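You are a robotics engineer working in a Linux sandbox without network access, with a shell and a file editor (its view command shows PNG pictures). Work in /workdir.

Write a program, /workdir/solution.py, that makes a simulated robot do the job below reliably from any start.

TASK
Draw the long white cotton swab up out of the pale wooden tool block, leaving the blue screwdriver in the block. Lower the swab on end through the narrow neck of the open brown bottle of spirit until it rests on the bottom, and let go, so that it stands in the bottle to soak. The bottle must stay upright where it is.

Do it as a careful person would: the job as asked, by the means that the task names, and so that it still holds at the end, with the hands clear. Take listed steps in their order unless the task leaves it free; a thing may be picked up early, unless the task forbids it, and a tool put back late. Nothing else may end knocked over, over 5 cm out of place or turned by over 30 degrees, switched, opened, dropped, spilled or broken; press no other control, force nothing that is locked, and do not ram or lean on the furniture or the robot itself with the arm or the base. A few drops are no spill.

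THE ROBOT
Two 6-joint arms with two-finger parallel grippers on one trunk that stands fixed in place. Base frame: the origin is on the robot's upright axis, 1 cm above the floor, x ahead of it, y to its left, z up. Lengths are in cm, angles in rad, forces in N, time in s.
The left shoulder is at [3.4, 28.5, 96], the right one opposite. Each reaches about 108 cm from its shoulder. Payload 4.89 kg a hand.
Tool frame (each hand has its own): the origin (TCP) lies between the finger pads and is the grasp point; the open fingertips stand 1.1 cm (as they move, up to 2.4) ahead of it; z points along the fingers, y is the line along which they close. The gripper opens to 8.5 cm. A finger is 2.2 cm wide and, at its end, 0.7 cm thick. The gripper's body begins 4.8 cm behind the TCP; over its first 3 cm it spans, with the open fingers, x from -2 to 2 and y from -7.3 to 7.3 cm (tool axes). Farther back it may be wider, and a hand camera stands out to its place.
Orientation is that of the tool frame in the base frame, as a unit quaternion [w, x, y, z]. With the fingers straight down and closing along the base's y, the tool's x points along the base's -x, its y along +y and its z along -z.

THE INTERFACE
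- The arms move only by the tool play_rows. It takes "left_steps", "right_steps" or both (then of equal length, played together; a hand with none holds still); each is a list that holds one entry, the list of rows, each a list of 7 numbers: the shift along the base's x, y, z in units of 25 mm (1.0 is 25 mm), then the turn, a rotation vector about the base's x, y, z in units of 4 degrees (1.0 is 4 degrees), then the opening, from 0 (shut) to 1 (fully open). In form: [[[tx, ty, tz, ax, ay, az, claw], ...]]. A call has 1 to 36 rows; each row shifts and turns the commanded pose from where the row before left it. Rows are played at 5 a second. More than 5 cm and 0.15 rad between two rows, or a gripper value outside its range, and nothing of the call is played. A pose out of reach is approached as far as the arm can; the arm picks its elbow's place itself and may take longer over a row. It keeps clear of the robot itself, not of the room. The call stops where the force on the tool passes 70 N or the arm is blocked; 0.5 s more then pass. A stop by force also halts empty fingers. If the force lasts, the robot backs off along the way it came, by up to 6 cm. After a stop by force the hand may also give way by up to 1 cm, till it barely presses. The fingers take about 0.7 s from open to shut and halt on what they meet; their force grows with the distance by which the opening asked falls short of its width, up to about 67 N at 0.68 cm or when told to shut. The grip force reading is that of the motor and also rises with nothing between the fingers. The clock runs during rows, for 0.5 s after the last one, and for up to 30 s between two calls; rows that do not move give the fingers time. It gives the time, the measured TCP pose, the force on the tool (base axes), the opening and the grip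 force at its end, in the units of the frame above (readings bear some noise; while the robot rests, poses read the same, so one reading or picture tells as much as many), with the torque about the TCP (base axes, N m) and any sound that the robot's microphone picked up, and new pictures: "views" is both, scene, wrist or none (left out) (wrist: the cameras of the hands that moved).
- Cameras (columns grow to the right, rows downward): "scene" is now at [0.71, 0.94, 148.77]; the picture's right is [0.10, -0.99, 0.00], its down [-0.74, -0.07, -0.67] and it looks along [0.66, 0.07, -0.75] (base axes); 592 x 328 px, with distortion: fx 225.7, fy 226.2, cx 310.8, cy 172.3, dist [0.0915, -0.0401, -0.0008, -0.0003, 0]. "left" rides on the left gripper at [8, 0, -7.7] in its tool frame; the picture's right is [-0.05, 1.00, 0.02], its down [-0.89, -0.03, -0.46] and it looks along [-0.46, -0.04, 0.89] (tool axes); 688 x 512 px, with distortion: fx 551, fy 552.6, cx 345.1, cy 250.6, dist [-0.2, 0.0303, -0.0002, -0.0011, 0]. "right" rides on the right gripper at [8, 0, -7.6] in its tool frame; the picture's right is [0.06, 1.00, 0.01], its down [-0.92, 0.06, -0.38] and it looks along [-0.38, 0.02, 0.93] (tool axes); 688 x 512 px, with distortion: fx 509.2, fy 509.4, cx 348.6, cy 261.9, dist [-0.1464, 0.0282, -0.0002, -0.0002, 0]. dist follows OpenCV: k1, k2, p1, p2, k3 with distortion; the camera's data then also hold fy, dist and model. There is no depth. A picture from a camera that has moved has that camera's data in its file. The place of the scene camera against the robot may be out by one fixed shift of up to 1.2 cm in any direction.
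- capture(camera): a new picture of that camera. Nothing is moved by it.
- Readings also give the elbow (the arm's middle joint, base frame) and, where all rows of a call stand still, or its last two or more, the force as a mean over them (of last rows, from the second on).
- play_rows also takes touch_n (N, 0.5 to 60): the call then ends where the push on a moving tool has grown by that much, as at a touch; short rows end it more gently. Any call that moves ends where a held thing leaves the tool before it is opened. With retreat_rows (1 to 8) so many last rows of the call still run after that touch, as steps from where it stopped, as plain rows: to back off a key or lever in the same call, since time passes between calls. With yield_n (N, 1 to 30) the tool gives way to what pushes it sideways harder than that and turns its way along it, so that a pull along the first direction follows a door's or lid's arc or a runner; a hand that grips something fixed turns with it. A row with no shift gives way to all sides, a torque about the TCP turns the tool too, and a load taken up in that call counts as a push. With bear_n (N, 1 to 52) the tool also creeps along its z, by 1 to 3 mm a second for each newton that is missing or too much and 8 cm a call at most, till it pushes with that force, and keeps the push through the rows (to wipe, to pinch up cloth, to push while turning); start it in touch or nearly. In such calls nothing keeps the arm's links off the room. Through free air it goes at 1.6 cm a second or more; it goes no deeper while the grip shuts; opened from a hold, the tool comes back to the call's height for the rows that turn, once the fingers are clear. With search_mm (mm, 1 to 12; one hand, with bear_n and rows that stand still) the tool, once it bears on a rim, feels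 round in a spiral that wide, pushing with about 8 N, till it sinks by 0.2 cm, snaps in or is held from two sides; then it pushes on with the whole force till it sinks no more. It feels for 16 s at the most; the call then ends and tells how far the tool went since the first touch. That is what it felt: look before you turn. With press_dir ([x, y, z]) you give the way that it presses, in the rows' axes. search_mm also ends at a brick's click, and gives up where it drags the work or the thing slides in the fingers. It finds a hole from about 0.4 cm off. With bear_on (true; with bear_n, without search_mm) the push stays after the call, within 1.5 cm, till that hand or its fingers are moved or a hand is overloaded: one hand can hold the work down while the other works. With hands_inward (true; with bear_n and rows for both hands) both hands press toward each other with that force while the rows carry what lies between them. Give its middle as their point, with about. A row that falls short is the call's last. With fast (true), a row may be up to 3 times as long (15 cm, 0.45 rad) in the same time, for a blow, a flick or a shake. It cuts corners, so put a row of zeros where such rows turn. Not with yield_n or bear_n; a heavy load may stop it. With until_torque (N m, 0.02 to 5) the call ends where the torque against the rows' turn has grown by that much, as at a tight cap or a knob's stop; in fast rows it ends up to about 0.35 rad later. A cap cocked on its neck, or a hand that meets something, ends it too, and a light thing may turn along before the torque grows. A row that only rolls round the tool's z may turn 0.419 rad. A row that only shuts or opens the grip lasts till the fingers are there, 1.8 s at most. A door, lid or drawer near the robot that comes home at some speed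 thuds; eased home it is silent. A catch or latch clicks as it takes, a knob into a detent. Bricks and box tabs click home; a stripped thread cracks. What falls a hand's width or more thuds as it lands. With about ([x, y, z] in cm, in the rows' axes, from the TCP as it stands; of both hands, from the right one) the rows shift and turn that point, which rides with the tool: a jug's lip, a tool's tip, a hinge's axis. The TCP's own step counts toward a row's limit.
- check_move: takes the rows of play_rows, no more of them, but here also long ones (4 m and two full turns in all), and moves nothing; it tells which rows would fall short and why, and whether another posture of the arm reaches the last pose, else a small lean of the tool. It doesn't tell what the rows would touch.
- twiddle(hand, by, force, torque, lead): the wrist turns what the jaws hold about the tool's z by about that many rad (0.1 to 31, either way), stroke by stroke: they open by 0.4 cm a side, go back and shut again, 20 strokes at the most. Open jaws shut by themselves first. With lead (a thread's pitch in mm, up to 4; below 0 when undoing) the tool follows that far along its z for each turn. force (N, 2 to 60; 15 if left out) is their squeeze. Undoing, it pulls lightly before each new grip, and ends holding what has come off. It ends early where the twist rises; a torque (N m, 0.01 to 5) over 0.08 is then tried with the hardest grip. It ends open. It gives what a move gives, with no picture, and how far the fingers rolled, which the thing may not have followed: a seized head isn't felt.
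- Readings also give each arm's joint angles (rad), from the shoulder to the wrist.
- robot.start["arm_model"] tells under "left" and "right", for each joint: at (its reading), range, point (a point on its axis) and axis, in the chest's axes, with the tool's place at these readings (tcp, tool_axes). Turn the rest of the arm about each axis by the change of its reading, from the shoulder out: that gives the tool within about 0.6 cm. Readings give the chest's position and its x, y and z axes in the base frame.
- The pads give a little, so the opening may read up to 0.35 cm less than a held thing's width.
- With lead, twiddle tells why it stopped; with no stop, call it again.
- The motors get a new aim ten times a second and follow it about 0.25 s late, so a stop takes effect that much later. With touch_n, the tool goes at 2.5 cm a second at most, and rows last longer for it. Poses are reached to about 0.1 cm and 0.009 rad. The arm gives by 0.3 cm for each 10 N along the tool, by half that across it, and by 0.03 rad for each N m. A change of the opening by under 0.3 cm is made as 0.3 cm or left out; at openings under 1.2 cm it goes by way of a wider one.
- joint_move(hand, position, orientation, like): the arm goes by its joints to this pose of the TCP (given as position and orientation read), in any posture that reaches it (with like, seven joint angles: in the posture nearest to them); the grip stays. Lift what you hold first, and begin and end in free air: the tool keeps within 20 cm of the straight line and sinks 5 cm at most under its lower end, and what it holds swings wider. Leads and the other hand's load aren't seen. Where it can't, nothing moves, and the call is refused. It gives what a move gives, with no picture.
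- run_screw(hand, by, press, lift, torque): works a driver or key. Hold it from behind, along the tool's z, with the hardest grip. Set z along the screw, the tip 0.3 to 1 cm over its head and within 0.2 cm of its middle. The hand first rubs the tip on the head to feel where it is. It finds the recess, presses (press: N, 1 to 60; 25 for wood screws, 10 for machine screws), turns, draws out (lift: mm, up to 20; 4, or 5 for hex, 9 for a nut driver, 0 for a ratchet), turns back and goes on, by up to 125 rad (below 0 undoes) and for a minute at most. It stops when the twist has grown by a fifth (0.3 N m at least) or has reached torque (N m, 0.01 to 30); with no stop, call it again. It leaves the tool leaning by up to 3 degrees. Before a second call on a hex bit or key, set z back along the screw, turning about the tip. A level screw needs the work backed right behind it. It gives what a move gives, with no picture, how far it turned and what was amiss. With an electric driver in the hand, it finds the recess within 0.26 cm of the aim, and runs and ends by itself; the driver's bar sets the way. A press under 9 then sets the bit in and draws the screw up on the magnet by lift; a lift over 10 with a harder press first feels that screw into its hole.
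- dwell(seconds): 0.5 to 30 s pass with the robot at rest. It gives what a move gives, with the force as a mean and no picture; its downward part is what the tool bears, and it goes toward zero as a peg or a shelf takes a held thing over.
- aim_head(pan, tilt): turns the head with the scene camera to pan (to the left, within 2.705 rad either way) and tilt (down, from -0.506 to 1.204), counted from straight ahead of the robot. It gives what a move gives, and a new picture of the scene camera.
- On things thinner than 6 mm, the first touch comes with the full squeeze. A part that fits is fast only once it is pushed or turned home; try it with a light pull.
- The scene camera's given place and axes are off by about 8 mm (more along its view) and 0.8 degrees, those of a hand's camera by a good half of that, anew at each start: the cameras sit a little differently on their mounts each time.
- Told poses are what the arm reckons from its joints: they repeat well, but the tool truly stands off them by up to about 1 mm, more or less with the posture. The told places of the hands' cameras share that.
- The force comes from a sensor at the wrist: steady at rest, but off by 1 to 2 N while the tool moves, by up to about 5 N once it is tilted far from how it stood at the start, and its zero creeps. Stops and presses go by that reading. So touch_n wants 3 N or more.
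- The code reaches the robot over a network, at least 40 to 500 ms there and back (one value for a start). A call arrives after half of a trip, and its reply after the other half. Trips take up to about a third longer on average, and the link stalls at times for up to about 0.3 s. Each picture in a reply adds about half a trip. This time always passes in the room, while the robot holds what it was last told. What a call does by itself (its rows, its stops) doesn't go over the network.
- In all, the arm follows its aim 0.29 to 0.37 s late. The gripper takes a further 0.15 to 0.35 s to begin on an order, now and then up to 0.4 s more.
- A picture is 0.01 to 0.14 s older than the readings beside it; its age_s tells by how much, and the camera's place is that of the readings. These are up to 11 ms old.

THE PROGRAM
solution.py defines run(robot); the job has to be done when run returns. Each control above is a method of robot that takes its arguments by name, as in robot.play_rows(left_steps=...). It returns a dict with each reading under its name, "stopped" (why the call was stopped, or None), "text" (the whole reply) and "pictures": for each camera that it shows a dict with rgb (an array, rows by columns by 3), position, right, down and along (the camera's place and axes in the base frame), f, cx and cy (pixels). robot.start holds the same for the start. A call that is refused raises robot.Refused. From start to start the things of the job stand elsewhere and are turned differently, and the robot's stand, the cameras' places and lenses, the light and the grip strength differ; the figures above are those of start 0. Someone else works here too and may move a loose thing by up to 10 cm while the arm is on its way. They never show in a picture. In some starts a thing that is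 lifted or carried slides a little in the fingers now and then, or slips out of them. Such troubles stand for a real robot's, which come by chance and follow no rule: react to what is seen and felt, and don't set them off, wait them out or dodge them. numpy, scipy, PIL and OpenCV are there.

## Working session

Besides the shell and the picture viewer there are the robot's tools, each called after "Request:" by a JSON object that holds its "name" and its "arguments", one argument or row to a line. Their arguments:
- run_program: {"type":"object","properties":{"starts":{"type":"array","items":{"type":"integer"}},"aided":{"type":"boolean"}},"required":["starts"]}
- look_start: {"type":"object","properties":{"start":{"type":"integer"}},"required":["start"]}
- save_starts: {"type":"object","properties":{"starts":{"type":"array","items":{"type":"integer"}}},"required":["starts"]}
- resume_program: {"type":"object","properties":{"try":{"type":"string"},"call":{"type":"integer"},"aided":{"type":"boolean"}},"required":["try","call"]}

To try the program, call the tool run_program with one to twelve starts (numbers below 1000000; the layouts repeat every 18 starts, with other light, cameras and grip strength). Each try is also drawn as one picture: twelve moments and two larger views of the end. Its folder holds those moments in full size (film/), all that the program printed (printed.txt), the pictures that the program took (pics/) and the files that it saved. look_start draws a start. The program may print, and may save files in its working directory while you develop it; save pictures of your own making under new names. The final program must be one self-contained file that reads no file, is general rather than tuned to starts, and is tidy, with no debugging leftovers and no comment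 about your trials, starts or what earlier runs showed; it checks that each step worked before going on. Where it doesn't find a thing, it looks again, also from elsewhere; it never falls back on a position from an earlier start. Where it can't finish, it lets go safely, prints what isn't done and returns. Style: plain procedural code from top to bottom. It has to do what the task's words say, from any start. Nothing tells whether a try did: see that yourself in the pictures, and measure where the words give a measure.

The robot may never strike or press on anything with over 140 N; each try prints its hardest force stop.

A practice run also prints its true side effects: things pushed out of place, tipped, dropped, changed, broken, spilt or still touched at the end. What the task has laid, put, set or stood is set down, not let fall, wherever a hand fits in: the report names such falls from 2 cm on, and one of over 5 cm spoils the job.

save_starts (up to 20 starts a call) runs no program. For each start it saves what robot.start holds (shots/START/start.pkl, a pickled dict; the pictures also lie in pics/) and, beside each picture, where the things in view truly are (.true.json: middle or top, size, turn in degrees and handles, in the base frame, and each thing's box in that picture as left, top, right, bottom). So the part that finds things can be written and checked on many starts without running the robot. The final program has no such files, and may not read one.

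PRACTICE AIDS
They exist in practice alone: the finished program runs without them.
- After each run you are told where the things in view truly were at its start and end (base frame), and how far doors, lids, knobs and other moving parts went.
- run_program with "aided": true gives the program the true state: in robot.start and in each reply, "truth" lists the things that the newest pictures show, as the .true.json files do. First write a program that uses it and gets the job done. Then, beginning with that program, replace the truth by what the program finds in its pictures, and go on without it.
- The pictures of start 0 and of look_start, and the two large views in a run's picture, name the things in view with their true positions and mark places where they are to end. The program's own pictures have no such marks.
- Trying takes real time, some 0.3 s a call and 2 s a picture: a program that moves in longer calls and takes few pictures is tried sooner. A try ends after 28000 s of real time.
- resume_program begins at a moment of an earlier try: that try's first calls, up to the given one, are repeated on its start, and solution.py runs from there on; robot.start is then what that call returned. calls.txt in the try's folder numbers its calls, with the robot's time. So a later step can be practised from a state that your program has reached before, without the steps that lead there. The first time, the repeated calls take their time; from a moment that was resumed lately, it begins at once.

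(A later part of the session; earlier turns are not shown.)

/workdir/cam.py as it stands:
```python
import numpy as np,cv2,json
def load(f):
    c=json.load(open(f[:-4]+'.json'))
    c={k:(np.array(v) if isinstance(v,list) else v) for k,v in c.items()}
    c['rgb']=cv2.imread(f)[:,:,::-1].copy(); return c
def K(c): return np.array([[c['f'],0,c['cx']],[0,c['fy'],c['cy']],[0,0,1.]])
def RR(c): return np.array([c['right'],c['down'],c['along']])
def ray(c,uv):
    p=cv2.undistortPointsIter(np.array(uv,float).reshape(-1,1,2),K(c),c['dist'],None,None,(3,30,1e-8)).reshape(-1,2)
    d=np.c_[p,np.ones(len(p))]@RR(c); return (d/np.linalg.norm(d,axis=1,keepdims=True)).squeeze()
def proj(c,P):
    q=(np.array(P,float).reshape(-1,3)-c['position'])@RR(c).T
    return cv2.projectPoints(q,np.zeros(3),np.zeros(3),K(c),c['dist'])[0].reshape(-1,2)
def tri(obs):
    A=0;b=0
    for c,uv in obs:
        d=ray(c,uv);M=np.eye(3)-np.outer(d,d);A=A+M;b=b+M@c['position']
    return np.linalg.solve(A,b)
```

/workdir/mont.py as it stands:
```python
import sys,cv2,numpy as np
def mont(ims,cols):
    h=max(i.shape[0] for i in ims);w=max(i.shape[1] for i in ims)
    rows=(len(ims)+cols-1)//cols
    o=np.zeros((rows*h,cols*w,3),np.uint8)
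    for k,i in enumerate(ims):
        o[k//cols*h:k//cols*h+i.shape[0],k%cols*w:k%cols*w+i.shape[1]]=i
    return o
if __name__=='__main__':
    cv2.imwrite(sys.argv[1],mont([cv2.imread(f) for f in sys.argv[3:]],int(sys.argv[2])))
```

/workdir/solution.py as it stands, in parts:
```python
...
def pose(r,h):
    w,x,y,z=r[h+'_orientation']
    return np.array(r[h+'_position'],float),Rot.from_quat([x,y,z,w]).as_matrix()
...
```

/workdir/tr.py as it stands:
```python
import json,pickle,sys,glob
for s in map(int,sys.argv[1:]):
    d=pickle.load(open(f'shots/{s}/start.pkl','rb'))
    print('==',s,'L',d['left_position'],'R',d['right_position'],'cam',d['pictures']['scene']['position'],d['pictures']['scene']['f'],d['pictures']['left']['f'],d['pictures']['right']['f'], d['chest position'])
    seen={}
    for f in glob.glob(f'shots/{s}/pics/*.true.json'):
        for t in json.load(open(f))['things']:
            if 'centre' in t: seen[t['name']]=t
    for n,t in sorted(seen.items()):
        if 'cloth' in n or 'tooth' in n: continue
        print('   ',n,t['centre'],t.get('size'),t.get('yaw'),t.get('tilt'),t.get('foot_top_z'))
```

```bash
cd /workdir; python3 tr.py {18..35} | grep -E "==|book|pen pot|swab|bottle \[" | cut -c1-110
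```

```text
== 18 L [53.37, 17.1, 105.26] R [58.41, -24.71, 109.22] cam [  1.72   1.85 150.73] 243.4 455.6 498.7 [0.01, 0.
    cotton swab [90.5, 4.5, 85.4] [0.5, 0.5, 15.5] 126.0 172 [77.7, 93.1]
    spirit bottle [84.0, -14.1, 83.6] [5.1, 5.1, 13.0] -106.0 0 [77.1, 90.1]
== 19 L [59.65, 23.11, 97.49] R [53.28, -29.6, 104.55] cam [  0.76  -2.58 149.3 ] 248.8 486.7 515.4 [0.0, 0.01
    spirit bottle [77.8, -15.5, 78.9] [4.8, 4.8, 12.0] -53.0 0 [72.9, 84.9]
== 20 L [63.13, 23.39, 99.73] R [71.49, -25.1, 95.68] cam [  1.86  -0.2  150.68] 252.9 547.9 502.2 [0.0, 0.0, 
    book [84.7, -21.6, 81.3] [2.6, 14.5, 19.2] -171.0 0 [71.7, 90.9]
    cotton swab [88.5, -0.5, 79.3] [0.4, 0.4, 14.2] 131.0 172 [72.2, 86.4]
    spirit bottle [74.8, -4.8, 77.7] [4.7, 4.7, 11.9] -31.0 0 [71.7, 83.6]
== 21 L [51.83, 21.41, 114.75] R [51.89, -21.21, 108.93] cam [  2.04  -0.35 151.09] 224.3 485.3 494.0 [0.0, 0.
    cotton swab [84.4, 9.5, 90.6] [0.5, 0.5, 16.1] 122.0 172 [82.6, 98.6]
    spirit bottle [79.9, -6.5, 88.8] [5.4, 5.4, 13.5] -17.0 0 [82.0, 95.5]
== 22 L [58.38, 16.26, 104.16] R [51.18, -22.85, 112.71] cam [  1.22   2.09 149.85] 256.8 512.5 502.6 [-0.0, 0
    book [74.6, -10.1, 91.0] [3.0, 16.9, 21.3] -162.0 0 [80.3, 101.6]
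    cotton swab [91.0, 0.5, 89.0] [0.5, 0.5, 16.1] 153.0 172 [81.0, 97.0]
== 23 L [58.37, 13.77, 102.91] R [55.24, -27.01, 102.93] cam [  1.04  -5.05 151.7 ] 270.3 459.5 500.7 [0.01, -
    cotton swab [94.8, -1.2, 81.4] [0.4, 0.4, 14.5] 120.0 172 [74.2, 88.6]
== 24 L [62.37, 44.43, 107.27] R [54.58, -12.77, 109.66] cam [  2.07  -1.72 151.51] 242.5 474.3 501.4 [0.01, -
    book [67.5, 20.1, 88.9] [2.8, 16.7, 20.2] 156.0 0 [78.8, 99.0]
    cotton swab [88.6, 22.6, 87.2] [0.5, 0.5, 15.7] 126.0 172 [79.4, 95.0]
    spirit bottle [84.7, 1.7, 85.4] [5.2, 5.2, 13.2] 119.0 0 [78.8, 92.0]
== 25 L [52.17, 20.6, 110.34] R [65.03, -22.94, 106.32] cam [  2.32   0.   150.92] 270.5 511.2 483.6 [0.01, 0.
    book [92.4, -15.9, 91.9] [4.0, 16.4, 25.1] -45.0 0 [79.3, 104.4]
    cotton swab [90.3, 1.6, 87.8] [0.5, 0.5, 15.8] 141.0 172 [80.0, 95.7]
    pen pot [70.2, 21.4, 84.5] [9.1, 9.1, 10.3] -177.0 0 [79.3, 89.7]
    spirit bottle [76.4, -1.5, 86.0] [5.3, 5.3, 13.3] -115.0 0 [79.3, 92.6]
== 26 L [56.06, -0.79, 108.02] R [37.09, -50.77, 102.85] cam [ -2.02  -8.58 151.49] 256.1 519.2 518.2 [-0.02, 
    book [53.4, -60.3, 89.9] [2.7, 16.4, 20.6] -4.0 0 [79.6, 100.2]
== 27 L [70.21, 35.84, 102.91] R [61.43, -24.11, 103.21] cam [  1.77   2.56 151.18] 269.0 518.8 510.0 [0.01, -
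    book [73.1, -2.0, 82.7] [2.4, 15.1, 21.1] 35.0 0 [72.2, 93.3]
    cotton swab [87.2, 7.3, 79.9] [0.4, 0.4, 14.4] 126.0 172 [72.8, 87.1]
    spirit bottle [82.8, -17.8, 78.3] [4.8, 4.8, 12.1] -105.0 0 [72.2, 84.3]
== 28 L [51.8, 29.76, 97.06] R [68.44, -29.06, 103.48] cam [  1.37   1.17 149.85] 207.5 530.6 467.9 [-0.01, 0.
    book [67.6, 16.6, 80.0] [3.0, 14.7, 20.1] -171.0 0 [70.0, 90.1]
    cotton swab [85.8, 14.1, 77.4] [0.4, 0.4, 13.8] 123.0 172 [70.5, 84.3]
    spirit bottle [91.9, -12.4, 75.8] [4.6, 4.6, 11.6] -105.0 0 [70.0, 81.6]
== 29 L [60.45, 28.02, 95.7] R [50.6, -24.12, 101.77] cam [  0.87  -0.18 148.95] 232.7 512.7 543.0 [-0.01, -0.
    cotton swab [84.1, 9.8, 77.6] [0.4, 0.4, 14.1] 130.0 172 [70.6, 84.6]
    spirit bottle [72.7, -12.0, 76.0] [4.7, 4.7, 11.8] -57.0 0 [70.1, 81.9]
== 30 L [53.16, 17.76, 103.83] R [55.66, -24.44, 107.46] cam [  0.63   1.72 148.81] 260.8 530.2 463.0 [-0.01, 
    book [74.4, -10.1, 87.5] [2.9, 15.4, 19.9] 112.0 0 [77.6, 97.5]
    cotton swab [87.3, 1.5, 85.8] [0.5, 0.5, 15.4] 147.0 172 [78.2, 93.5]
== 31 L [60.22, 25.92, 105.34] R [66.25, -21.51, 104.29] cam [  1.62   1.12 150.31] 269.5 486.2 494.1 [-0.0, 0
    book [74.5, 16.1, 83.3] [2.5, 14.8, 21.5] 105.0 0 [72.6, 94.1]
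    cotton swab [90.0, 7.9, 80.3] [0.4, 0.4, 14.5] 121.0 172 [73.1, 87.5]
    spirit bottle [84.9, -5.8, 78.7] [4.8, 4.8, 12.2] -145.0 0 [72.6, 84.7]
== 32 L [57.72, 18.01, 107.89] R [51.72, -32.19, 107.51] cam [  2.45  -2.09 152.99] 193.7 491.0 480.9 [-0.0, 0
    book [71.3, -1.4, 92.9] [2.9, 17.3, 22.0] 32.0 0 [81.9, 103.9]
    cotton swab [88.0, 6.6, 90.6] [0.5, 0.5, 16.1] 128.0 172 [82.6, 98.6]
    spirit bottle [85.3, -29.1, 88.7] [5.4, 5.4, 13.5] 114.0 0 [81.9, 95.5]
== 33 L [63.83, 28.12, 98.68] R [61.42, -31.1, 98.11] cam [  1.8    1.87 150.91] 235.9 537.6 494.7 [0.01, -0.0
    book [97.4, -18.7, 81.8] [3.0, 14.5, 22.0] 36.0 0 [70.8, 92.8]
    cotton swab [85.8, 2.4, 78.4] [0.4, 0.4, 14.2] 119.0 172 [71.4, 85.5]
    pen pot [80.1, 21.4, 75.6] [7.3, 7.3, 9.5] 33.0 0 [70.8, 80.4]
    spirit bottle [75.8, -17.5, 76.8] [4.7, 4.7, 12.0] 94.0 0 [70.8, 82.8]
== 34 L [48.64, 27.84, 110.35] R [62.13, -17.28, 105.3] cam [  1.3   -2.34 150.09] 206.0 523.9 456.2 [0.0, 0.0
    cotton swab [90.7, 21.9, 86.5] [0.5, 0.5, 15.5] 135.0 172 [78.8, 94.2]
    spirit bottle [92.5, -8.0, 84.7] [5.1, 5.1, 13.0] -149.0 0 [78.2, 91.2]
== 35 L [67.99, 40.55, 101.1] R [59.2, -9.44, 103.93] cam [  1.79  -1.6  150.79] 241.8 554.1 478.7 [0.01, 0.0,
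    book [68.3, 25.4, 80.8] [3.1, 14.7, 20.8] -83.0 0 [70.4, 91.2]
    cotton swab [92.6, 23.8, 77.9] [0.4, 0.4, 14.0] 126.0 172 [71.0, 84.9]
```

```bash
cd /workdir; cat > tr2.py <<'E'
import json,pickle,sys,glob,numpy as np
lay={}
for s in range(36):
    for f in glob.glob(f'shots/{s}/pics/*.true.json'):
        for t in json.load(open(f))['things']:
            if 'centre' in t: lay.setdefault(s%18,{})[t['name']]=t
pickle.dump(lay,open('lay.pkl','wb'))
for s in range(36):
    d=pickle.load(open(f'shots/{s}/start.pkl','rb')); L=lay[s%18]
    br=lambda n: round(float(np.degrees(np.arctan2(L[n]['centre'][1],L[n]['centre'][0])))) if n in L else None
    tz=L['cotton swab']['foot_top_z'][0]-.6
    o=[]
    for h in('left','right'):
        c=d['pictures'][h];o+=[np.round(c['position']-d[h+'_position'],1).tolist(),round(float(np.degrees(np.arcsin(c['along'][0]))),1)]
    print(s,'pan',round(np.degrees(d['head pan, tilt'][0])),'sw',br('cotton swab'),'bo',br('spirit bottle'),'h',round(d['left_position'][2]-tz),round(d['right_position'][2]-tz),*o)
E
python3 tr2.py
```

```text
0 pan 6 sw 3 bo -10 h 28 24 [-8.0, 0.0, 7.8] 27.6 [-8.1, 0.2, 7.7] 22.0
1 pan 5 sw 3 bo -11 h 33 26 [-7.5, 0.3, 7.9] 30.1 [-7.9, 0.6, 8.4] 20.8
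2 pan 15 sw 0 bo -4 h 25 29 [-7.6, 0.1, 7.7] 30.4 [-7.9, 0.2, 8.2] 29.5
3 pan 8 sw 6 bo -5 h 34 31 [-7.5, -0.5, 7.7] 24.1 [-8.4, 0.7, 8.1] 21.6
4 pan -2 sw 0 bo -13 h 34 29 [-7.5, -0.4, 7.7] 25.3 [-8.5, -0.4, 8.1] 23.3
5 pan -23 sw -1 bo -21 h 28 29 [-7.4, 0.2, 7.7] 21.8 [-7.7, 0.4, 8.3] 28.4
6 pan -4 sw 14 bo 1 h 31 25 [-7.5, -0.5, 7.7] 26.6 [-7.9, -0.1, 8.0] 24.7
7 pan -23 sw 1 bo -1 h 24 31 [-7.8, -0.4, 7.8] 21.8 [-8.2, -0.4, 8.2] 29.9
8 pan -35 sw -38 bo None h 31 34 [-8.4, -0.5, 8.1] 25.4 [-8.4, 0.4, 8.3] 24.5
9 pan -1 sw 5 bo -12 h 30 26 [-8.2, -0.3, 8.2] 29.4 [-7.7, 0.4, 7.8] 24.9
10 pan -19 sw 9 bo -8 h 29 23 [-8.5, 0.4, 8.1] 26.1 [-8.0, -0.4, 7.9] 29.4
11 pan 21 sw 7 bo -9 h 23 25 [-7.7, -0.6, 8.1] 24.2 [-7.9, -0.0, 8.1] 29.4
12 pan 18 sw 1 bo None h 31 33 [-7.4, -0.4, 7.8] 21.3 [-7.7, 0.7, 8.3] 30.3
13 pan 0 sw 5 bo -4 h 28 32 [-8.1, -0.1, 8.0] 25.2 [-8.5, 0.5, 8.2] 24.9
14 pan -20 sw 4 bo -19 h 30 26 [-7.8, 0.5, 7.9] 26.4 [-8.6, -0.0, 8.2] 25.0
15 pan 5 sw 2 bo -13 h 32 31 [-8.4, -0.1, 8.0] 27.7 [-8.3, 0.0, 7.7] 25.0
16 pan 18 sw 14 bo -5 h 25 34 [-7.6, 0.1, 7.9] 28.8 [-7.8, 0.2, 8.3] 28.7
17 pan 32 sw 14 bo None h 30 27 [-7.9, -0.1, 8.0] 27.4 [-8.4, 0.4, 7.8] 21.1
18 pan 10 sw 3 bo -10 h 28 32 [-7.7, 0.4, 8.3] 27.4 [-8.3, 0.5, 8.3] 23.6
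19 pan -15 sw 3 bo -11 h 25 32 [-8.1, -0.1, 8.2] 26.7 [-8.2, -0.2, 8.3] 30.4
20 pan -1 sw 0 bo -4 h 28 24 [-8.1, -0.3, 8.1] 27.1 [-7.7, 0.7, 7.9] 29.5
21 pan -2 sw 6 bo -5 h 33 27 [-8.2, -0.2, 7.8] 23.1 [-8.6, -0.2, 8.3] 28.9
22 pan 12 sw 0 bo -13 h 24 32 [-7.6, 0.6, 8.0] 22.0 [-8.4, 0.7, 8.4] 21.4
23 pan -28 sw -1 bo -21 h 29 29 [-7.6, -0.4, 8.0] 24.5 [-7.6, -0.1, 8.1] 27.5
24 pan -9 sw 14 bo 1 h 28 31 [-7.7, 0.3, 7.9] 24.5 [-7.7, 0.4, 7.7] 29.4
25 pan 0 sw 1 bo -1 h 31 27 [-8.0, 0.4, 7.8] 27.9 [-8.3, -0.1, 7.7] 28.9
26 pan -52 sw -38 bo None h 28 23 [-7.4, -0.5, 7.7] 29.6 [-8.0, 0.5, 8.2] 22.0
27 pan 14 sw 5 bo -12 h 31 31 [-8.1, 0.2, 7.8] 29.8 [-8.0, 0.7, 8.1] 26.9
28 pan 7 sw 9 bo -8 h 27 34 [-8.3, 0.2, 7.9] 23.7 [-7.7, -0.4, 7.9] 22.1
29 pan -1 sw 7 bo -9 h 26 32 [-7.9, -0.2, 7.9] 22.9 [-8.0, 0.4, 8.2] 20.6
30 pan 11 sw 1 bo None h 26 30 [-8.2, 0.6, 7.8] 26.6 [-8.6, -0.3, 8.3] 23.4
31 pan 6 sw 5 bo -4 h 33 32 [-8.4, 0.3, 7.8] 24.8 [-8.1, 0.2, 7.8] 21.0
32 pan -11 sw 4 bo -19 h 26 26 [-7.6, -0.1, 7.8] 28.0 [-7.9, -0.5, 7.7] 29.8
33 pan 10 sw 2 bo -13 h 28 27 [-7.6, -0.4, 7.7] 27.6 [-7.8, -0.2, 7.7] 27.2
34 pan -13 sw 14 bo -5 h 32 27 [-7.5, -0.2, 7.5] 22.1 [-7.8, -0.4, 8.3] 25.5
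35 pan -9 sw 14 bo None h 31 34 [-7.7, 0.0, 8.4] 20.9 [-8.0, -0.4, 8.2] 20.7
```

```bash
cd /workdir; mkdir -p src; cat > src/10_base.py <<'E'
"""Draws the cotton swab out of the tool block and stands it in the spirit bottle.

Lengths are in cm and angles in rad, in the robot's base frame. A pose is a pair
(position, axes) of the TCP, with the tool's x, y and z as the columns of axes.
"""
from itertools import combinations, product
from types import SimpleNamespace

import cv2
import numpy as np
from scipy import ndimage
from scipy.optimize import least_squares, minimize
from scipy.spatial.transform import Rotation

HANDS = ("left", "right")
UP = np.array([0.0, 0.0, 1.0])


class Unfinished(Exception):
    """A step could not be done; the message says which."""


# ---------------------------------------------------------------- geometry

def unit(v):
    return v / np.maximum(np.linalg.norm(v, axis=-1, keepdims=True), 1e-9)


def turn(rotvec):
    return Rotation.from_rotvec(rotvec).as_matrix()


def turn_between(a, b):
    """The smallest turn that takes direction a to direction b."""
    axis = np.cross(a, b)
    return turn(unit(axis) * np.arctan2(np.linalg.norm(axis), a @ b))


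def heading(azimuth):
    return np.array([np.cos(azimuth), np.sin(azimuth), 0.0])


def azimuth_of(v):
    return np.arctan2(v[1], v[0])


def tool_axes(azimuth, tilt):
    """Fingers that point down, swung out by tilt toward azimuth, the camera under them."""
    return turn(UP * azimuth) @ turn([0, -tilt, 0]) @ np.diag([-1.0, 1.0, -1.0])


def shifted(pose, shift):
    return pose[0] + shift, pose[1]


def pose_change(a, b):
    """Shift and rotation vector from pose a to pose b."""
    return b[0] - a[0], Rotation.from_matrix(b[1] @ a[1].T).as_rotvec()


def pose_of(reading, hand):
    w, x, y, z = reading[hand + "_orientation"]
    return np.array(reading[hand + "_position"], float), Rotation.from_quat([x, y, z, w]).as_matrix()


E
cat > /tmp/collect.py <<'E'
import pickle
def describe_arm(start, hand):
    model = start["arm_model"][hand]
    points = np.array(model["point"])
    across, along = np.array(model["axis"][1]), np.array(model["axis"][5])
    flat = points - np.outer((points - points[0]) @ across, across)
    position, axes = pose_of(start, hand)
    camera = start["pictures"][hand]
    view = axes.T @ camera["along"]
    return SimpleNamespace(hand=hand, base=points[0] + start["chest position"],
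        upper=np.linalg.norm(flat[3] - flat[0]), fore=np.linalg.norm(flat[4] - flat[3]),
        side=(points[6] - points[0]) @ across, wrist=abs((points[6] - points[5]) @ along),
        tool=abs((model["tcp"] - points[5]) @ model["axis"][6]),
        eye=axes.T @ (camera["position"] - position), pitch=np.arctan2(-view[0], view[2]), claw=1.0)
def stretch(arm,pose):
    p,R=pose
    w=p-arm.tool*R[:,2]; v=w-arm.base
    az=azimuth_of(v)-np.arcsin(arm.side/np.hypot(*v[:2])); n=heading(az+np.pi/2)
    a5=unit(np.cross(R[:,2],n))
    return np.linalg.norm(w-arm.wrist*a5-arm.side*n-arm.base)
def look_pose(arm,eye,target):
    d=target-eye
    R=tool_axes(azimuth_of(d),np.arctan2(np.hypot(*d[:2]),-d[2])-arm.pitch)
    return eye-R@arm.eye,R
def run(robot):
    r=robot.start; log=[r]
    arms={h:describe_arm(r,h) for h in HANDS}
    def go(goals,views='wrist'):
        nonlocal r
        ch={h:pose_change(pose_of(r,h),g) for h,g in goals.items()}
        n=int(max(max(np.linalg.norm(d)/3,np.linalg.norm(rv)/0.12,1) for d,rv in ch.values()))+1
        r=robot.play_rows(**{h+'_steps':[[list(d/n/2.5)+list(np.degrees(rv)/n/4)+[1]]*n+[[0]*6+[1]]*2] for h,(d,rv) in ch.items()},views=views)
        log.append(r)
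        for h in goals:
            e=np.linalg.norm(pose_of(r,h)[0]-goals[h][0])
            if e>.3 or r['stopped']: print(h,e,r['stopped'])
    mid=np.mean([pose_of(r,h)[0] for h in HANDS],0)
    go({h:shifted(pose_of(r,h),UP*(mid[2]+10-pose_of(r,h)[0][2])) for h in HANDS},'none')
    b=azimuth_of(mid); f=heading(b); l=heading(b+np.pi/2)
    T=92*f+UP*(mid[2]-29)
    P={}
    for h,s in zip(HANDS,(1,-1)):
        eye=T-39*f+s*17*l+50*UP
        while stretch(arms[h],look_pose(arms[h],eye,T+s*7*l))>77: eye=eye+unit(arms[h].base+UP*20-eye)
        P[h]=look_pose(arms[h],eye,T+s*7*l)
    go(P)
    go({h:shifted(P[h],P[h][1][:,1]*4*s) for h,s in zip(HANDS,(1,-1))})
    go({h:shifted(P[h],-4*r['pictures'][h]['down']) for h in HANDS})
    pickle.dump([{k:v for k,v in x.items() if k!='pictures'} for x in log],open('log.pkl','wb'))
E
cat src/10_base.py /tmp/collect.py > solution.py
```

```text
(no output)
```

Request:
{"name": "run_program", "arguments": {
  "starts": [2,4,6,7,8,9,10,11,12,13,16,17],
  "aided": true
}}

```text
start 2: the program ran to its end; ended at 9 s after 4 calls; force stops 0; side effects: none; picture: runs/006_start2/film.png
truly, at the start (base frame, cm): cotton swab middle [88.5, -0.5, 79.3], turned 131.0 degrees; spirit bottle top [74.8, -4.8, 72.1], turned -31.0 degrees; yellow polishing cloth middle [69.0, 36.1, 71.8], its own corners [[56.2, 37.4, 71.8], [67.3, 23.6, 71.8], [81.2, 34.6, 71.8], [70.2, 48.4, 71.8]], 100% lying open; book middle [84.7, -21.6, 81.3], turned -171.0 degrees; felt polishing block middle [85.7, 32.2, 72.9], turned -71.0 degrees; toothbrush middle [83.7, 12.7, 72.4], turned 2.0 degrees; spirit bottle cap middle [93.9, -38.2, 72.4], turned -52.0 degrees; polish tin lid middle [89.7, 39.9, 73.3], turned -13.0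 degrees; metal polish tin middle [89.7, 39.9, 72.5], turned -13.0 degrees; spirit bottle middle [74.8, -4.8, 77.7], turned -31.0 degrees; filling cradle middle [96.2, 28.5, 73.0], turned -57.0 degrees; small screwdriver middle [94.8, 6.1, 77.9], turned -29.0 degrees; brass barley lighter snuffer lid middle [96.0, 46.7, 78.7], turned to -0.0 degrees (shut 0.0, open 95.0); ribbed steel lighter snuffer lid middle [99.4, 42.7, 78.7], turned to -0.0 degrees (shut 0.0, open 95.0); brass barley lighter middle [96.4, 46.5, 76.0], turned -60.0 degrees; wooden tool block middle [91.4, 3.0, 73.6], turned -49.0 degrees
truly, at the end (base frame, cm): cotton swab middle [88.5, -0.5, 79.3], turned 131.0 degrees; spirit bottle top [74.8, -4.8, 72.1], turned -31.0 degrees; book middle [84.7, -21.6, 81.3], turned -171.0 degrees; spirit bottle middle [74.8, -4.8, 77.7], turned -31.0 degrees; toothbrush middle [83.7, 12.7, 72.4], turned 2.0 degrees
truly, parts that move: brass barley lighter snuffer lid turns from 0 (shut) to 95 (open) degrees: -0 at the start, -0 to -0 on the way, -0 at the end; ribbed steel lighter snuffer lid turns from 0 (shut) to 95 (open) degrees: -0 at the start, -0 to -0 on the way, -0 at the end

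start 4: the program ran to its end; ended at 10 s after 4 calls; force stops 0; side effects: none; picture: runs/006_start4/film.png
truly, at the start (base frame, cm): cotton swab middle [91.0, 0.5, 89.0], turned 153.0 degrees; spirit bottle top [96.5, -21.8, 80.8], turned 4.0 degrees; book middle [74.6, -10.1, 91.0], turned -162.0 degrees; spirit bottle middle [96.5, -21.8, 87.1], turned 4.0 degrees
truly, at the end (base frame, cm): cotton swab middle [91.0, 0.5, 89.0], turned 153.0 degrees; spirit bottle top [96.5, -21.8, 80.8], turned 4.0 degrees; book middle [74.6, -10.1, 91.0], turned -162.0 degrees

start 6: the program ran to its end; ended at 8 s after 4 calls; force stops 0; side effects: none; picture: runs/006_start6/film.png
truly, at the start (base frame, cm): cotton swab middle [88.6, 22.6, 87.2], turned 126.0 degrees; spirit bottle top [84.7, 1.7, 79.2], turned 119.0 degrees; book middle [67.5, 20.1, 88.9], turned 156.0 degrees; yellow polishing cloth middle [60.2, 56.5, 78.8], its own corners [[46.0, 55.1, 78.9], [61.1, 42.6, 78.8], [73.8, 57.7, 78.9], [58.6, 70.2, 78.9]], 100% lying open; spirit bottle middle [84.7, 1.7, 85.4], turned 119.0 degrees; toothbrush middle [83.7, 36.2, 79.7], turned 41.0 degrees; felt polishing block middle [80.0, 55.4, 80.2], turned -31.0 degrees
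truly, at the end (base frame, cm): cotton swab middle [88.6, 22.6, 87.2], turned 126.0 degrees; spirit bottle top [84.7, 1.7, 79.2], turned 119.0 degrees; book middle [67.5, 20.1, 88.9], turned 156.0 degrees; spirit bottle middle [84.7, 1.7, 85.4], turned 119.0 degrees

start 7: the program ran to its end; ended at 8 s after 4 calls; force stops 0; side effects: none; picture: runs/006_start7/film.png
truly, at the start (base frame, cm): spirit bottle top [76.4, -1.5, 79.8], turned -115.0 degrees; pen pot middle [70.2, 21.4, 84.5], turned -177.0 degrees; yellow polishing cloth middle [66.4, 42.3, 79.4], its own corners [[52.1, 43.0, 79.5], [65.3, 28.3, 79.4], [80.1, 41.5, 79.5], [66.9, 56.2, 79.4]], 100% lying open; spirit bottle middle [76.4, -1.5, 86.0], turned -115.0 degrees; toothbrush middle [83.9, 15.7, 80.2], turned 42.0 degrees; book middle [92.4, -15.9, 91.9], turned -45.0 degrees
truly, at the end (base frame, cm): cotton swab middle [90.3, 1.6, 87.8], turned 141.0 degrees; spirit bottle top [76.4, -1.5, 79.8], turned -115.0 degrees; pen pot middle [70.2, 21.4, 84.5], turned -177.0 degrees; spirit bottle middle [76.4, -1.5, 86.0], turned -115.0 degrees; book middle [92.4, -15.9, 91.9], turned -45.0 degrees

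start 8: the program ran to its end; ended at 8 s after 4 calls; force stops 0; side effects: none; picture: runs/006_start8/film.png
truly, at the start (base frame, cm): cotton swab middle [70.5, -54.5, 88.0], turned 111.0 degrees; spirit bottle top [65.8, -94.0, 80.0], turned 132.0 degrees; book middle [53.4, -60.3, 89.9], turned -4.0 degrees
truly, at the end (base frame, cm): cotton swab middle [70.5, -54.5, 88.0], turned 111.0 degrees; spirit bottle top [65.8, -94.0, 80.0], turned 132.0 degrees; book middle [53.4, -60.3, 89.9], turned -4.0 degrees

start 9: the program ran to its end; ended at 7 s after 4 calls; force stops 0; side effects: none; picture: runs/006_start9/film.png
truly, at the start (base frame, cm): cotton swab middle [87.2, 7.3, 79.9], turned 126.0 degrees; spirit bottle top [82.8, -17.8, 72.6], turned -105.0 degrees; spirit bottle middle [82.8, -17.8, 78.3], turned -105.0 degrees; book middle [73.1, -2.0, 82.7], turned 35.0 degrees; yellow polishing cloth middle [66.7, 43.1, 72.3], its own corners [[53.6, 43.4, 72.3], [66.0, 30.3, 72.3], [79.2, 42.7, 72.3], [66.8, 55.8, 72.3]], 100% lying open; felt polishing block middle [83.9, 41.1, 73.5], turned -35.0 degrees; toothbrush middle [84.6, 18.4, 73.0], turned 22.0 degrees; spirit bottle cap middle [99.0, -29.7, 73.0], turned 6.0 degrees; polish tin lid middle [89.9, 45.5, 73.7], turned -47.0 degrees; small screwdriver middle [94.3, 13.3, 78.5], turned -34.0 degrees; metal polish tin middle [89.9, 45.5, 73.0], turned -47.0 degrees; filling cradle middle [93.8, 36.5, 73.5], turned -47.0 degrees; magnifying glass middle [93.9, 49.9, 124.5], turned -35.0 degrees; book middle [107.2, -20.5, 82.9], turned 150.0 degrees; wooden tool block middle [90.5, 10.6, 74.1], turned -54.0 degrees
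truly, at the end (base frame, cm): cotton swab middle [87.2, 7.3, 79.9], turned 126.0 degrees; spirit bottle top [82.8, -17.8, 72.6], turned -105.0 degrees; book middle [73.1, -2.0, 82.7], turned 35.0 degrees; spirit bottle middle [82.8, -17.8, 78.3], turned -105.0 degrees

start 10: the program ran to its end; ended at 8 s after 4 calls; force stops 0; side effects: none; picture: runs/006_start10/film.png
truly, at the start (base frame, cm): cotton swab middle [85.8, 14.2, 77.4], turned 123.0 degrees; spirit bottle top [91.9, -12.3, 70.4], turned -105.0 degrees; book middle [67.6, 16.6, 80.0], turned -171.0 degrees; yellow polishing cloth middle [62.5, 46.3, 70.1], its own corners [[49.9, 45.4, 70.1], [62.9, 34.0, 70.1], [74.4, 47.0, 70.1], [61.5, 58.4, 70.1]], 100% lying open; toothbrush middle [82.4, 29.2, 70.8], turned 78.0 degrees; spirit bottle middle [91.9, -12.3, 75.8], turned -105.0 degrees; felt polishing block middle [79.4, 45.0, 71.2], turned -79.0 degrees; small screwdriver middle [92.8, 19.7, 76.0], turned -37.0 degrees; wooden tool block middle [89.1, 17.2, 71.8], turned -57.0 degrees
truly, at the end (base frame, cm): cotton swab middle [85.8, 14.2, 77.4], turned 123.0 degrees; spirit bottle top [91.9, -12.3, 70.4], turned -105.0 degrees; book middle [67.6, 16.6, 80.0], turned -171.0 degrees

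start 11: the program ran to its end; ended at 8 s after 4 calls; force stops 0; side effects: none; picture: runs/006_start11/film.png
truly, at the start (base frame, cm): cotton swab middle [84.1, 9.8, 77.6], turned 130.0 degrees; spirit bottle top [72.7, -12.0, 70.4], turned -57.0 degrees; toothbrush middle [85.5, 23.7, 70.8], turned 10.0 degrees; pen pot middle [67.4, 5.3, 74.7], turned 136.0 degrees; small screwdriver middle [90.5, 16.2, 76.2], turned -30.0 degrees; spirit bottle middle [72.7, -12.0, 76.0], turned -57.0 degrees; yellow polishing cloth middle [64.7, 43.8, 70.1], its own corners [[51.9, 44.4, 70.2], [63.7, 31.4, 70.1], [76.8, 43.1, 70.2], [65.1, 56.1, 70.2]], 100% lying open; felt polishing block middle [81.7, 41.2, 71.3], turned -50.0 degrees; wooden tool block middle [87.1, 13.3, 71.9], turned -50.0 degrees; filling cradle middle [90.9, 36.7, 71.3], turned -48.0 degrees; polish tin lid middle [87.4, 45.5, 71.8], turned -48.0 degrees; metal polish tin middle [87.4, 45.5, 71.0], turned -48.0 degrees; glass soaking dish middle [97.5, 30.7, 72.2], turned -48.0 degrees; glass spirit pot middle [101.1, 23.1, 71.4], turned -48.0 degrees; black enamel lighter middle [99.9, 45.2, 74.4], turned -55.0 degrees; ribbed steel lighter middle [96.9, 49.4, 74.4], turned -48.0 degrees
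truly, at the end (base frame, cm): cotton swab middle [84.1, 9.8, 77.6], turned 130.0 degrees; spirit bottle top [72.7, -12.0, 70.4], turned -57.0 degrees; spirit bottle middle [72.7, -12.0, 76.0], turned -57.0 degrees; pen pot middle [67.4, 5.3, 74.7], turned 136.0 degrees; book middle [91.8, -9.9, 79.8], turned -54.0 degrees; small screwdriver middle [90.5, 16.2, 76.2], turned -30.0 degrees; yellow polishing cloth middle [64.7, 43.8, 70.1], its own corners [[51.9, 44.4, 70.2], [63.7, 31.4, 70.1], [76.8, 43.1, 70.2], [65.1, 56.1, 70.2]], 100% lying open; toothbrush middle [85.5, 23.7, 70.8], turned 10.0 degrees

start 12: the program ran to its end; ended at 9 s after 4 calls; force stops 0; side effects: none; picture: runs/006_start12/film.png
truly, at the start (base frame, cm): cotton swab middle [87.3, 1.5, 85.8], turned 147.0 degrees; spirit bottle top [93.4, -14.1, 78.0], turned -38.0 degrees; book middle [74.4, -10.1, 87.5], turned 112.0 degrees; yellow polishing cloth middle [65.3, 41.6, 77.6], its own corners [[51.4, 43.0, 77.7], [63.5, 28.0, 77.7], [78.5, 40.1, 77.7], [66.5, 55.0, 77.7]], 100% lying open; toothbrush middle [86.3, 16.6, 78.4], turned 20.0 degrees
truly, at the end (base frame, cm): cotton swab middle [87.3, 1.5, 85.8], turned 147.0 degrees; spirit bottle top [93.4, -14.1, 78.0], turned -38.0 degrees; book middle [74.4, -10.1, 87.5], turned 112.0 degrees

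start 13: the program ran to its end; ended at 9 s after 4 calls; force stops 0; side effects: none; picture: runs/006_start13/film.png
truly, at the start (base frame, cm): spirit bottle top [84.9, -5.8, 73.0], turned -145.0 degrees; book middle [74.5, 16.1, 83.3], turned 105.0 degrees; yellow polishing cloth middle [70.4, 43.7, 72.6], its own corners [[57.3, 44.1, 72.7], [69.5, 30.8, 72.7], [82.9, 43.1, 72.7], [70.7, 56.3, 72.7]], 100% lying open; felt polishing block middle [87.5, 40.9, 73.9], turned -75.0 degrees; spirit bottle middle [84.9, -5.8, 78.7], turned -145.0 degrees
truly, at the end (base frame, cm): cotton swab middle [90.0, 7.9, 80.3], turned 121.0 degrees; spirit bottle top [84.9, -5.8, 73.0], turned -145.0 degrees; book middle [74.5, 16.1, 83.3], turned 105.0 degrees; spirit bottle middle [84.9, -5.8, 78.7], turned -145.0 degrees

start 16: the program ran to its end; ended at 7 s after 4 calls; force stops 0; side effects: none; picture: runs/006_start16/film.png
truly, at the start (base frame, cm): cotton swab middle [90.7, 21.9, 86.5], turned 135.0 degrees; spirit bottle top [92.5, -8.0, 78.6], turned -149.0 degrees; yellow polishing cloth middle [62.7, 56.5, 78.3], its own corners [[48.7, 54.8, 78.3], [63.9, 42.8, 78.3], [76.0, 58.0, 78.3], [60.8, 69.9, 78.3]], 100% lying open; toothbrush middle [86.9, 36.6, 79.1], turned 51.0 degrees; felt polishing block middle [82.5, 56.7, 79.5], turned -33.0 degrees; small screwdriver middle [97.2, 29.5, 84.9], turned -25.0 degrees; wooden tool block middle [93.7, 26.0, 80.2], turned -45.0 degrees
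truly, at the end (base frame, cm): cotton swab middle [90.7, 21.9, 86.5], turned 135.0 degrees; spirit bottle top [92.5, -8.0, 78.6], turned -149.0 degrees

start 17: the program ran to its end; ended at 10 s after 4 calls; force stops 0; side effects: none; picture: runs/006_start17/film.png
truly, at the start (base frame, cm): cotton swab middle [92.6, 23.8, 77.9], turned 126.0 degrees; spirit bottle top [98.4, 12.1, 70.8], turned 13.0 degrees; book middle [68.3, 25.4, 80.8], turned -83.0 degrees; yellow polishing cloth middle [67.2, 54.3, 70.5], its own corners [[54.6, 52.7, 70.5], [68.4, 41.9, 70.5], [79.3, 55.7, 70.5], [65.5, 66.5, 70.5]], 100% lying open; felt polishing block middle [83.7, 54.8, 71.7], turned -44.0 degrees; toothbrush middle [90.4, 33.9, 71.2], turned 52.0 degrees; filling cradle middle [92.2, 51.2, 71.6], turned -19.0 degrees; small screwdriver middle [99.4, 29.7, 76.5], turned -34.0 degrees; polish tin lid middle [88.0, 61.0, 72.0], turned -49.0 degrees; magnifying glass middle [92.3, 64.5, 121.1], turned -26.0 degrees; wooden tool block middle [95.8, 27.0, 72.3], turned -54.0 degrees; metal polish tin middle [88.0, 61.0, 71.3], turned -49.0 degrees
truly, at the end (base frame, cm): cotton swab middle [92.6, 23.8, 77.9], turned 126.0 degrees; spirit bottle top [98.4, 12.1, 70.8], turned 13.0 degrees; book middle [68.3, 25.4, 80.8], turned -83.0 degrees
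```

```bash
cd /workdir; cat > m2.py <<'E'
import sys,cv2,glob
from mont import mont
out,cols,sc=sys.argv[1],int(sys.argv[2]),float(sys.argv[3])
ims=[]
for f in sys.argv[4:]:
    i=cv2.resize(cv2.imread(f),None,fx=sc,fy=sc,interpolation=cv2.INTER_AREA)
    if 'scene' not in f and 'film' not in f: i=i[::-1,::-1].copy()
    cv2.putText(i,f.replace('runs/','').replace('/pics','')[:-4],(3,12),0,.4,(0,255,0),1); ims.append(i)
cv2.imwrite(out,mont(ims,cols))
E
ls runs/006_start2/pics/*.png; F=""; for s in 2 4 6 7 8 9 10 11 12 13 16 17; do for h in left right; do F="$F $(ls runs/006_start$s/pics/*_$h.png | sed -n 2p)"; done; done; python3 m2.py tmp/a.png 6 0.47 $F
```

```text
runs/006_start2/pics/000_left.png
runs/006_start2/pics/000_right.png
runs/006_start2/pics/000_scene.png
runs/006_start2/pics/002_left.png
runs/006_start2/pics/002_right.png
runs/006_start2/pics/003_left.png
runs/006_start2/pics/003_right.png
runs/006_start2/pics/005_left.png
runs/006_start2/pics/005_right.png
```

View /workdir/tmp/a.png

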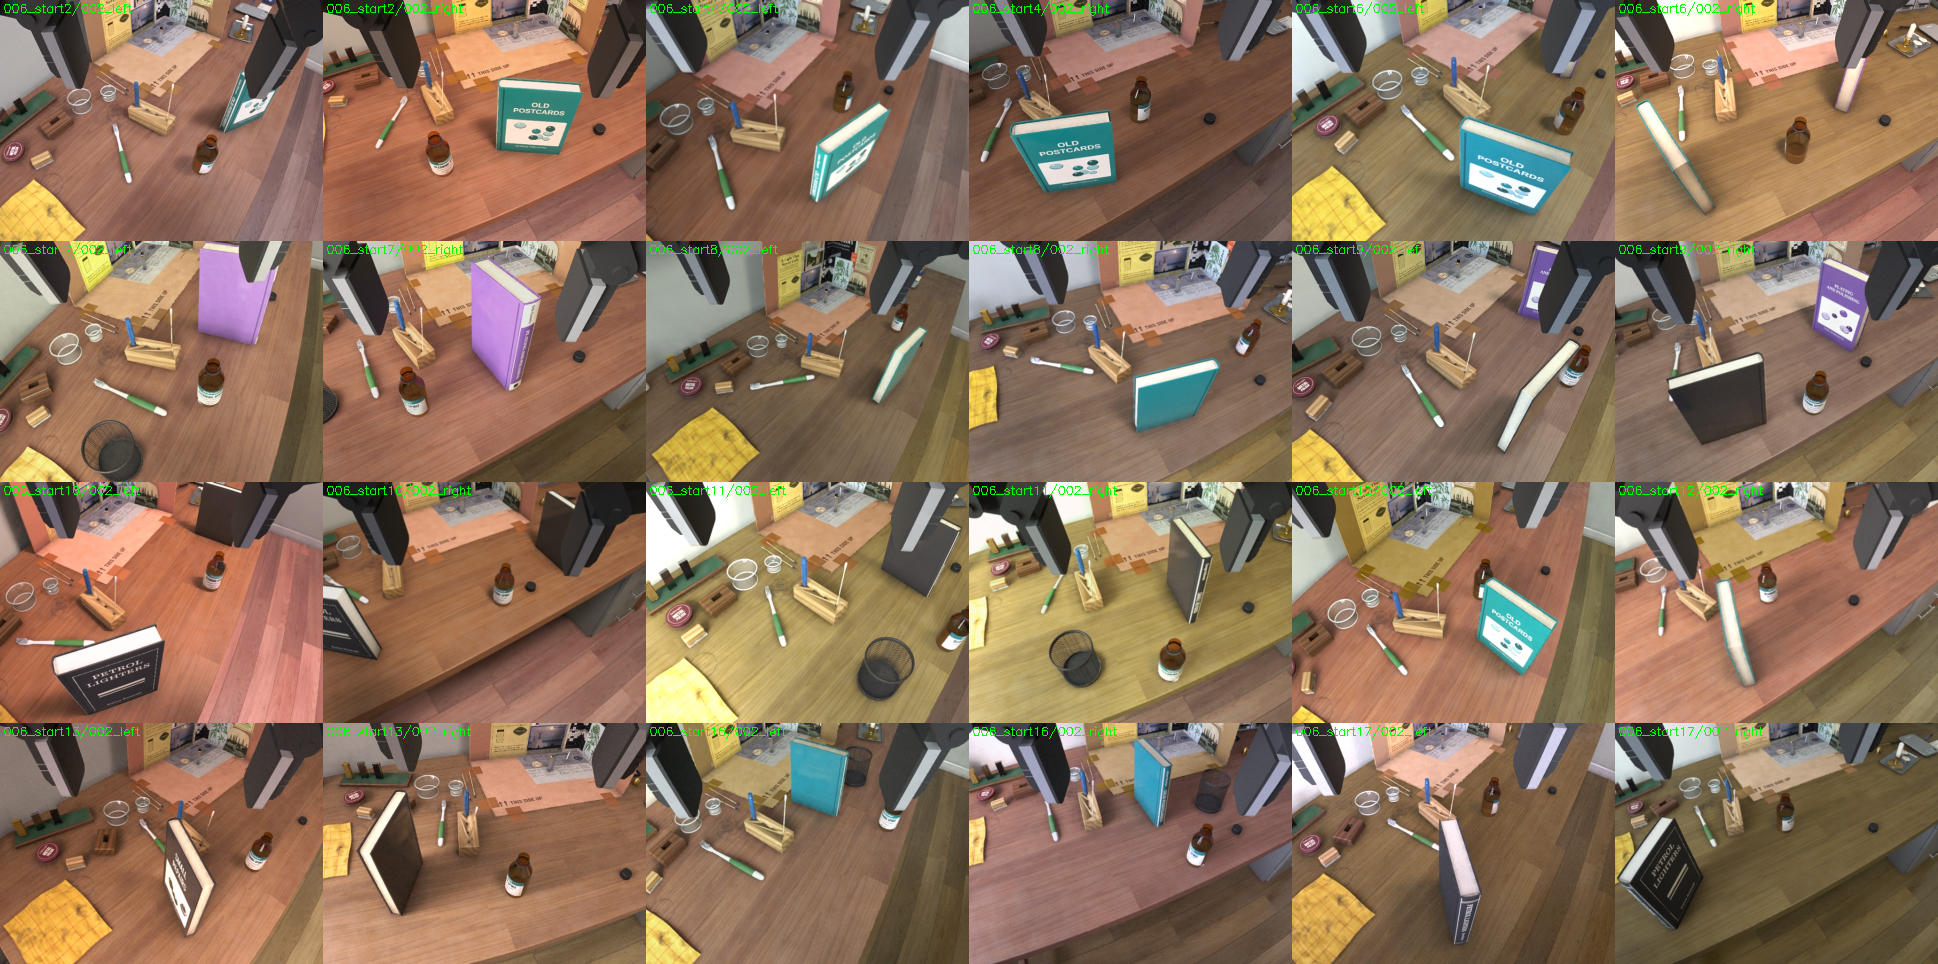

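```bash
cd /workdir; cat > src/20_camera.py <<'E'
# ---------------------------------------------------------------- pictures

def project(view, points):
    """Pixels (column, row) of points; those far outside the picture come out at -1000."""
    q = (points - view.position) @ view.axes
    xy = q[..., :2] / np.maximum(q[..., 2:], 1e-3)
    x, y = xy[..., 0], xy[..., 1]
    r2 = x * x + y * y
    k1, k2, p1, p2, k3 = view.dist
    gain = 1 + r2 * (k1 + r2 * (k2 + r2 * k3))
    bent = np.stack([x * gain + 2 * p1 * x * y + p2 * (r2 + 2 * x * x),
                     y * gain + 2 * p2 * x * y + p1 * (r2 + 2 * y * y)], -1)
    return np.where(r2[..., None] < 1.8, bent * view.focal + view.centre, -1000.0)


def rays(view, pixels):
    """Unit directions in which the pixels look."""
    bent = (np.asarray(pixels, float) - view.centre) / view.focal
    xy = cv2.undistortPointsIter(bent.reshape(-1, 1, 2), np.eye(3), view.dist, None, None,
                                 (cv2.TERM_CRITERIA_COUNT, 20, 0)).reshape(bent.shape)
    return unit(np.concatenate([xy, np.ones_like(xy[..., :1])], -1)) @ view.axes.T


def sample(image, pixels):
    """The image's values at the pixels, zero outside it."""
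    flat = np.asarray(pixels, np.float32).reshape(-1, 2)
    grid = np.pad(flat, ((0, -len(flat) % 256), (0, 0))).reshape(-1, 256, 2)
    values = cv2.remap(image, grid, None, cv2.INTER_LINEAR).reshape(-1, *image.shape[2:])
    return values[:len(flat)].reshape(np.shape(pixels)[:-1] + image.shape[2:])


def blur(image, sigma):
    return cv2.GaussianBlur(image, (0, 0), sigma)


def at_height(view, directions, z):
    """Where rays from the camera reach the height z."""
    return view.position + directions * ((z - view.position[2]) / np.minimum(directions[..., 2], -0.02))[..., None]


def finger_reach(opening):
    """How far the fingertips stand ahead of the TCP."""
    return np.interp(opening, [0.0, 3.0, 6.0, 8.5], [2.4, 2.35, 1.95, 1.1])


def make_view(arm, reading):
    """A hand camera's picture with its geometry and a mask of what the fingers leave in sight."""
    picture = reading["pictures"][arm.hand]
    position, axes = pose_of(reading, arm.hand)
    camera_axes = np.column_stack([picture["right"], picture["down"], picture["along"]])
    rgb = np.asarray(picture["rgb"], np.float32)
    view = SimpleNamespace(
        arm=arm, pose=(position, axes), rgb=rgb, tone=np.log(blur(rgb, 0.6) + 12),
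        position=picture["position"] + camera_axes @ arm.camera_error[:3],
        axes=camera_axes @ turn(arm.camera_error[3:]),
        focal=np.array([picture["f"], picture.get("fy", picture["f"])]),
        centre=np.array([picture["cx"], picture["cy"]]),
        dist=np.array(picture.get("dist", np.zeros(5)), float))
    view.sight = np.ones(rgb.shape[:2], np.float32)
    opening = reading[arm.hand + "_opening"]
    inner, tip = opening / 2, finger_reach(opening)
    for side in (-1, 1):
        for outer, back, front in ((inner + 1.6, -2.0, tip + 0.2), (7.5, -3.5, tip - 3.8)):
            box = np.array(list(product((-1.4, 1.4), (side * (inner - 0.3), side * outer), (back, front))))
            edges = np.concatenate([np.linspace(a, b, 12) for a, b in combinations(box, 2)])
            pixels = project(view, position + edges @ axes.T)
            pixels = pixels[pixels[:, 0] > -1000]
            if len(pixels) > 2:
                cv2.fillConvexPoly(view.sight, cv2.convexHull(pixels.astype(np.int32)), 0)
    return view


E
cat > src/30_map.py <<'E'
# ---------------------------------------------------------------- the table and what stands on it

def stereo_points(views):
    """Surface points in the first view, from matching it with the others over level planes."""
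    first = views[0]
    rows, columns = first.sight.shape
    pixels = np.stack(np.meshgrid(np.arange(0, columns, 2.0), np.arange(0, rows, 2.0)), -1)
    directions = rays(first, pixels)
    greys = [blur(view.tone.mean(-1), 0.7) for view in views]

    def local(image):
        return cv2.blur(image, (7, 7))

    own = sample(greys[0], pixels).astype(float)
    own_mean = local(own)
    own_spread = local(own * own) - own_mean ** 2 + 2e-5
    nearness = np.linspace(1 / 400, 1 / 18, 120)
    scores = np.zeros((len(nearness),) + own.shape, np.float32)
    for score, near in zip(scores, nearness):
        points = at_height(first, directions, first.position[2] - 1 / near)
        for view, grey in zip(views[1:], greys[1:]):
            other = sample(grey, project(view, points)).astype(float)
            mean = local(other)
            spread = local(other * other) - mean ** 2 + 2e-5
            match = (local(own * other) - own_mean * mean) / (0.5 * (own_spread + spread))
            score += (match - 2 * np.abs(mean - own_mean)) / (len(views) - 1)
    best = scores.argmax(0).clip(1, len(nearness) - 2)
    before, peak, after = (np.take_along_axis(scores, best[None] + k, 0)[0] for k in (-1, 0, 1))
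    rival = np.where(np.abs(np.arange(len(nearness))[:, None, None] - best) > 5, scores, -1).max(0)
    good = (peak > 0.7) & (1 - rival > 1.6 * (1 - peak) + 0.02) & (sample(first.sight, pixels) > 0.5)
    planes = np.where(good & (directions[..., 2] < -0.2), best, 0).astype(np.int16)
    cv2.filterSpeckles(planes, 0, 60, 1)
    fine = best + np.clip(0.5 * (after - before) / np.maximum(2 * peak - before - after, 1e-6), -1, 1)
    near = np.interp(fine, np.arange(len(nearness)), nearness)
    return at_height(first, directions, first.position[2] - 1 / near)[planes > 1]


def table_height(points, guess):
    """The height, within 20 cm of the guess, at which most points lie."""
    heights = points[np.abs(points[:, 2] - guess) < 20, 2]
    if len(heights) < 500:
        return None
    counts, edges = np.histogram(heights, np.arange(guess - 20, guess + 20, 0.25))
    peak = edges[ndimage.gaussian_filter1d(counts.astype(float), 2).argmax()]
    return np.median(heights[np.abs(heights - peak) < 1.5])


E
cat > dev.py <<'E'
import glob,json,pickle,os,time,sys
import cam
for f in sorted(glob.glob('/workdir/src/*.py')): exec(compile(open(f).read(),f,'exec'))
from mont import mont
def load_run(d):
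    log=pickle.load(open(d+'/log.pkl','rb'))
    T={}
    for r in log:
        for t in r.get('truth',[]):
            if 'centre' in t: T[t['name']+(str(t['size']) if t['name']=='book' else '')]=t
            elif t['name']=='spirit bottle': T['floor']=t
    return log,T
def survey_views(d):
    log,T=load_run(d); V={}
    for h in HANDS:
        arm=SimpleNamespace(hand=h,camera_error=np.zeros(6))
        V[h]=[make_view(arm,dict(r,pictures={h:cam.load(f)})) for r,f in zip(log[2:5],sorted(glob.glob(f'{d}/pics/*_{h}.png'))[1:4])]
    return V,T,log
def up(im): return np.ascontiguousarray(np.clip(im,0,255).astype(np.uint8)[::-1,::-1,::-1])
def natural(fs): return sorted(fs,key=lambda f:(f.split('_start')[0],int(f.split('_start')[1].split('/')[0])))
E
cat > t_map.py <<'E'
from dev import *
ims=[]
for d in natural(glob.glob('runs/006_*')):
    V,T,log=survey_views(d); t=time.time()
    P={h:stereo_points(V[h]) for h in HANDS}; pickle.dump(P,open(d+'/pts.pkl','wb'))
    tz=T['floor']['top'][2]-.42
    print(d,[round(table_height(P[h],76)-tz,2) for h in HANDS],[len(P[h]) for h in HANDS],round(time.time()-t,1))
    A=np.concatenate(list(P.values())); A=A[np.argsort(A[:,2])]; A=A[A[:,2]>tz-3]
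    c=np.array(T['cotton swab']['centre'][:2])+[0,-8]
    im=np.zeros((400,400,3),np.uint8)
    px=lambda p:((c-p[...,:2])*4+200)[...,::-1].astype(np.int32)
    u=px(A); ok=(u>=0).all(1)&(u<400).all(1)
    col=cv2.applyColorMap(np.clip((A[ok,2]-tz)*8,0,255).astype(np.uint8)[:,None],cv2.COLORMAP_JET)[:,0]
    col[A[ok,2]-tz>28]=255
    im[u[ok,1],u[ok,0]]=col
    for n,t in T.items():
        if n.startswith('book'):
            a=np.radians(t['yaw']);q=np.array([t['centre']+heading(a)*t['size'][0]/2*i+heading(a+np.pi/2)*t['size'][1]/2*j for i,j in((1,1),(1,-1),(-1,-1),(-1,1))])
            cv2.polylines(im,[px(q)],True,(255,0,255))
    cv2.circle(im,tuple(map(int,px(np.array(T['floor']['top'])))),10,(255,0,255))
    cv2.putText(im,d[9:],(3,12),0,.4,(0,255,0),1);ims.append(im)
cv2.imwrite('tmp/a.png',mont(ims,4))
E
python3 t_map.py
```

```text
runs/006_start2 [np.float64(-0.01), np.float64(0.14)] [52056, 49908] 3.2
runs/006_start4 [np.float64(0.02), np.float64(-0.16)] [58924, 55455] 3.1
runs/006_start6 [np.float64(-0.18), np.float64(-0.27)] [45053, 44894] 3.1
runs/006_start7 [np.float64(-0.41), np.float64(-0.97)] [44947, 24552] 3.3
runs/006_start8 [np.float64(0.35), np.float64(0.04)] [18007, 43430] 3.3
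runs/006_start9 [np.float64(0.14), np.float64(-0.44)] [52432, 46316] 3.4
runs/006_start10 [np.float64(-0.02), np.float64(-1.27)] [56415, 50875] 3.3
runs/006_start11 [np.float64(0.55), np.float64(-0.41)] [56125, 54635] 3.3
runs/006_start12 [np.float64(0.88), np.float64(0.06)] [15980, 52765] 3.3
runs/006_start13 [np.float64(0.05), np.float64(0.77)] [41674, 27134] 3.3
runs/006_start16 [np.float64(0.53), np.float64(0.47)] [31605, 38377] 3.3
runs/006_start17 [np.float64(0.38), np.float64(-0.09)] [38360, 63266] 3.2
```

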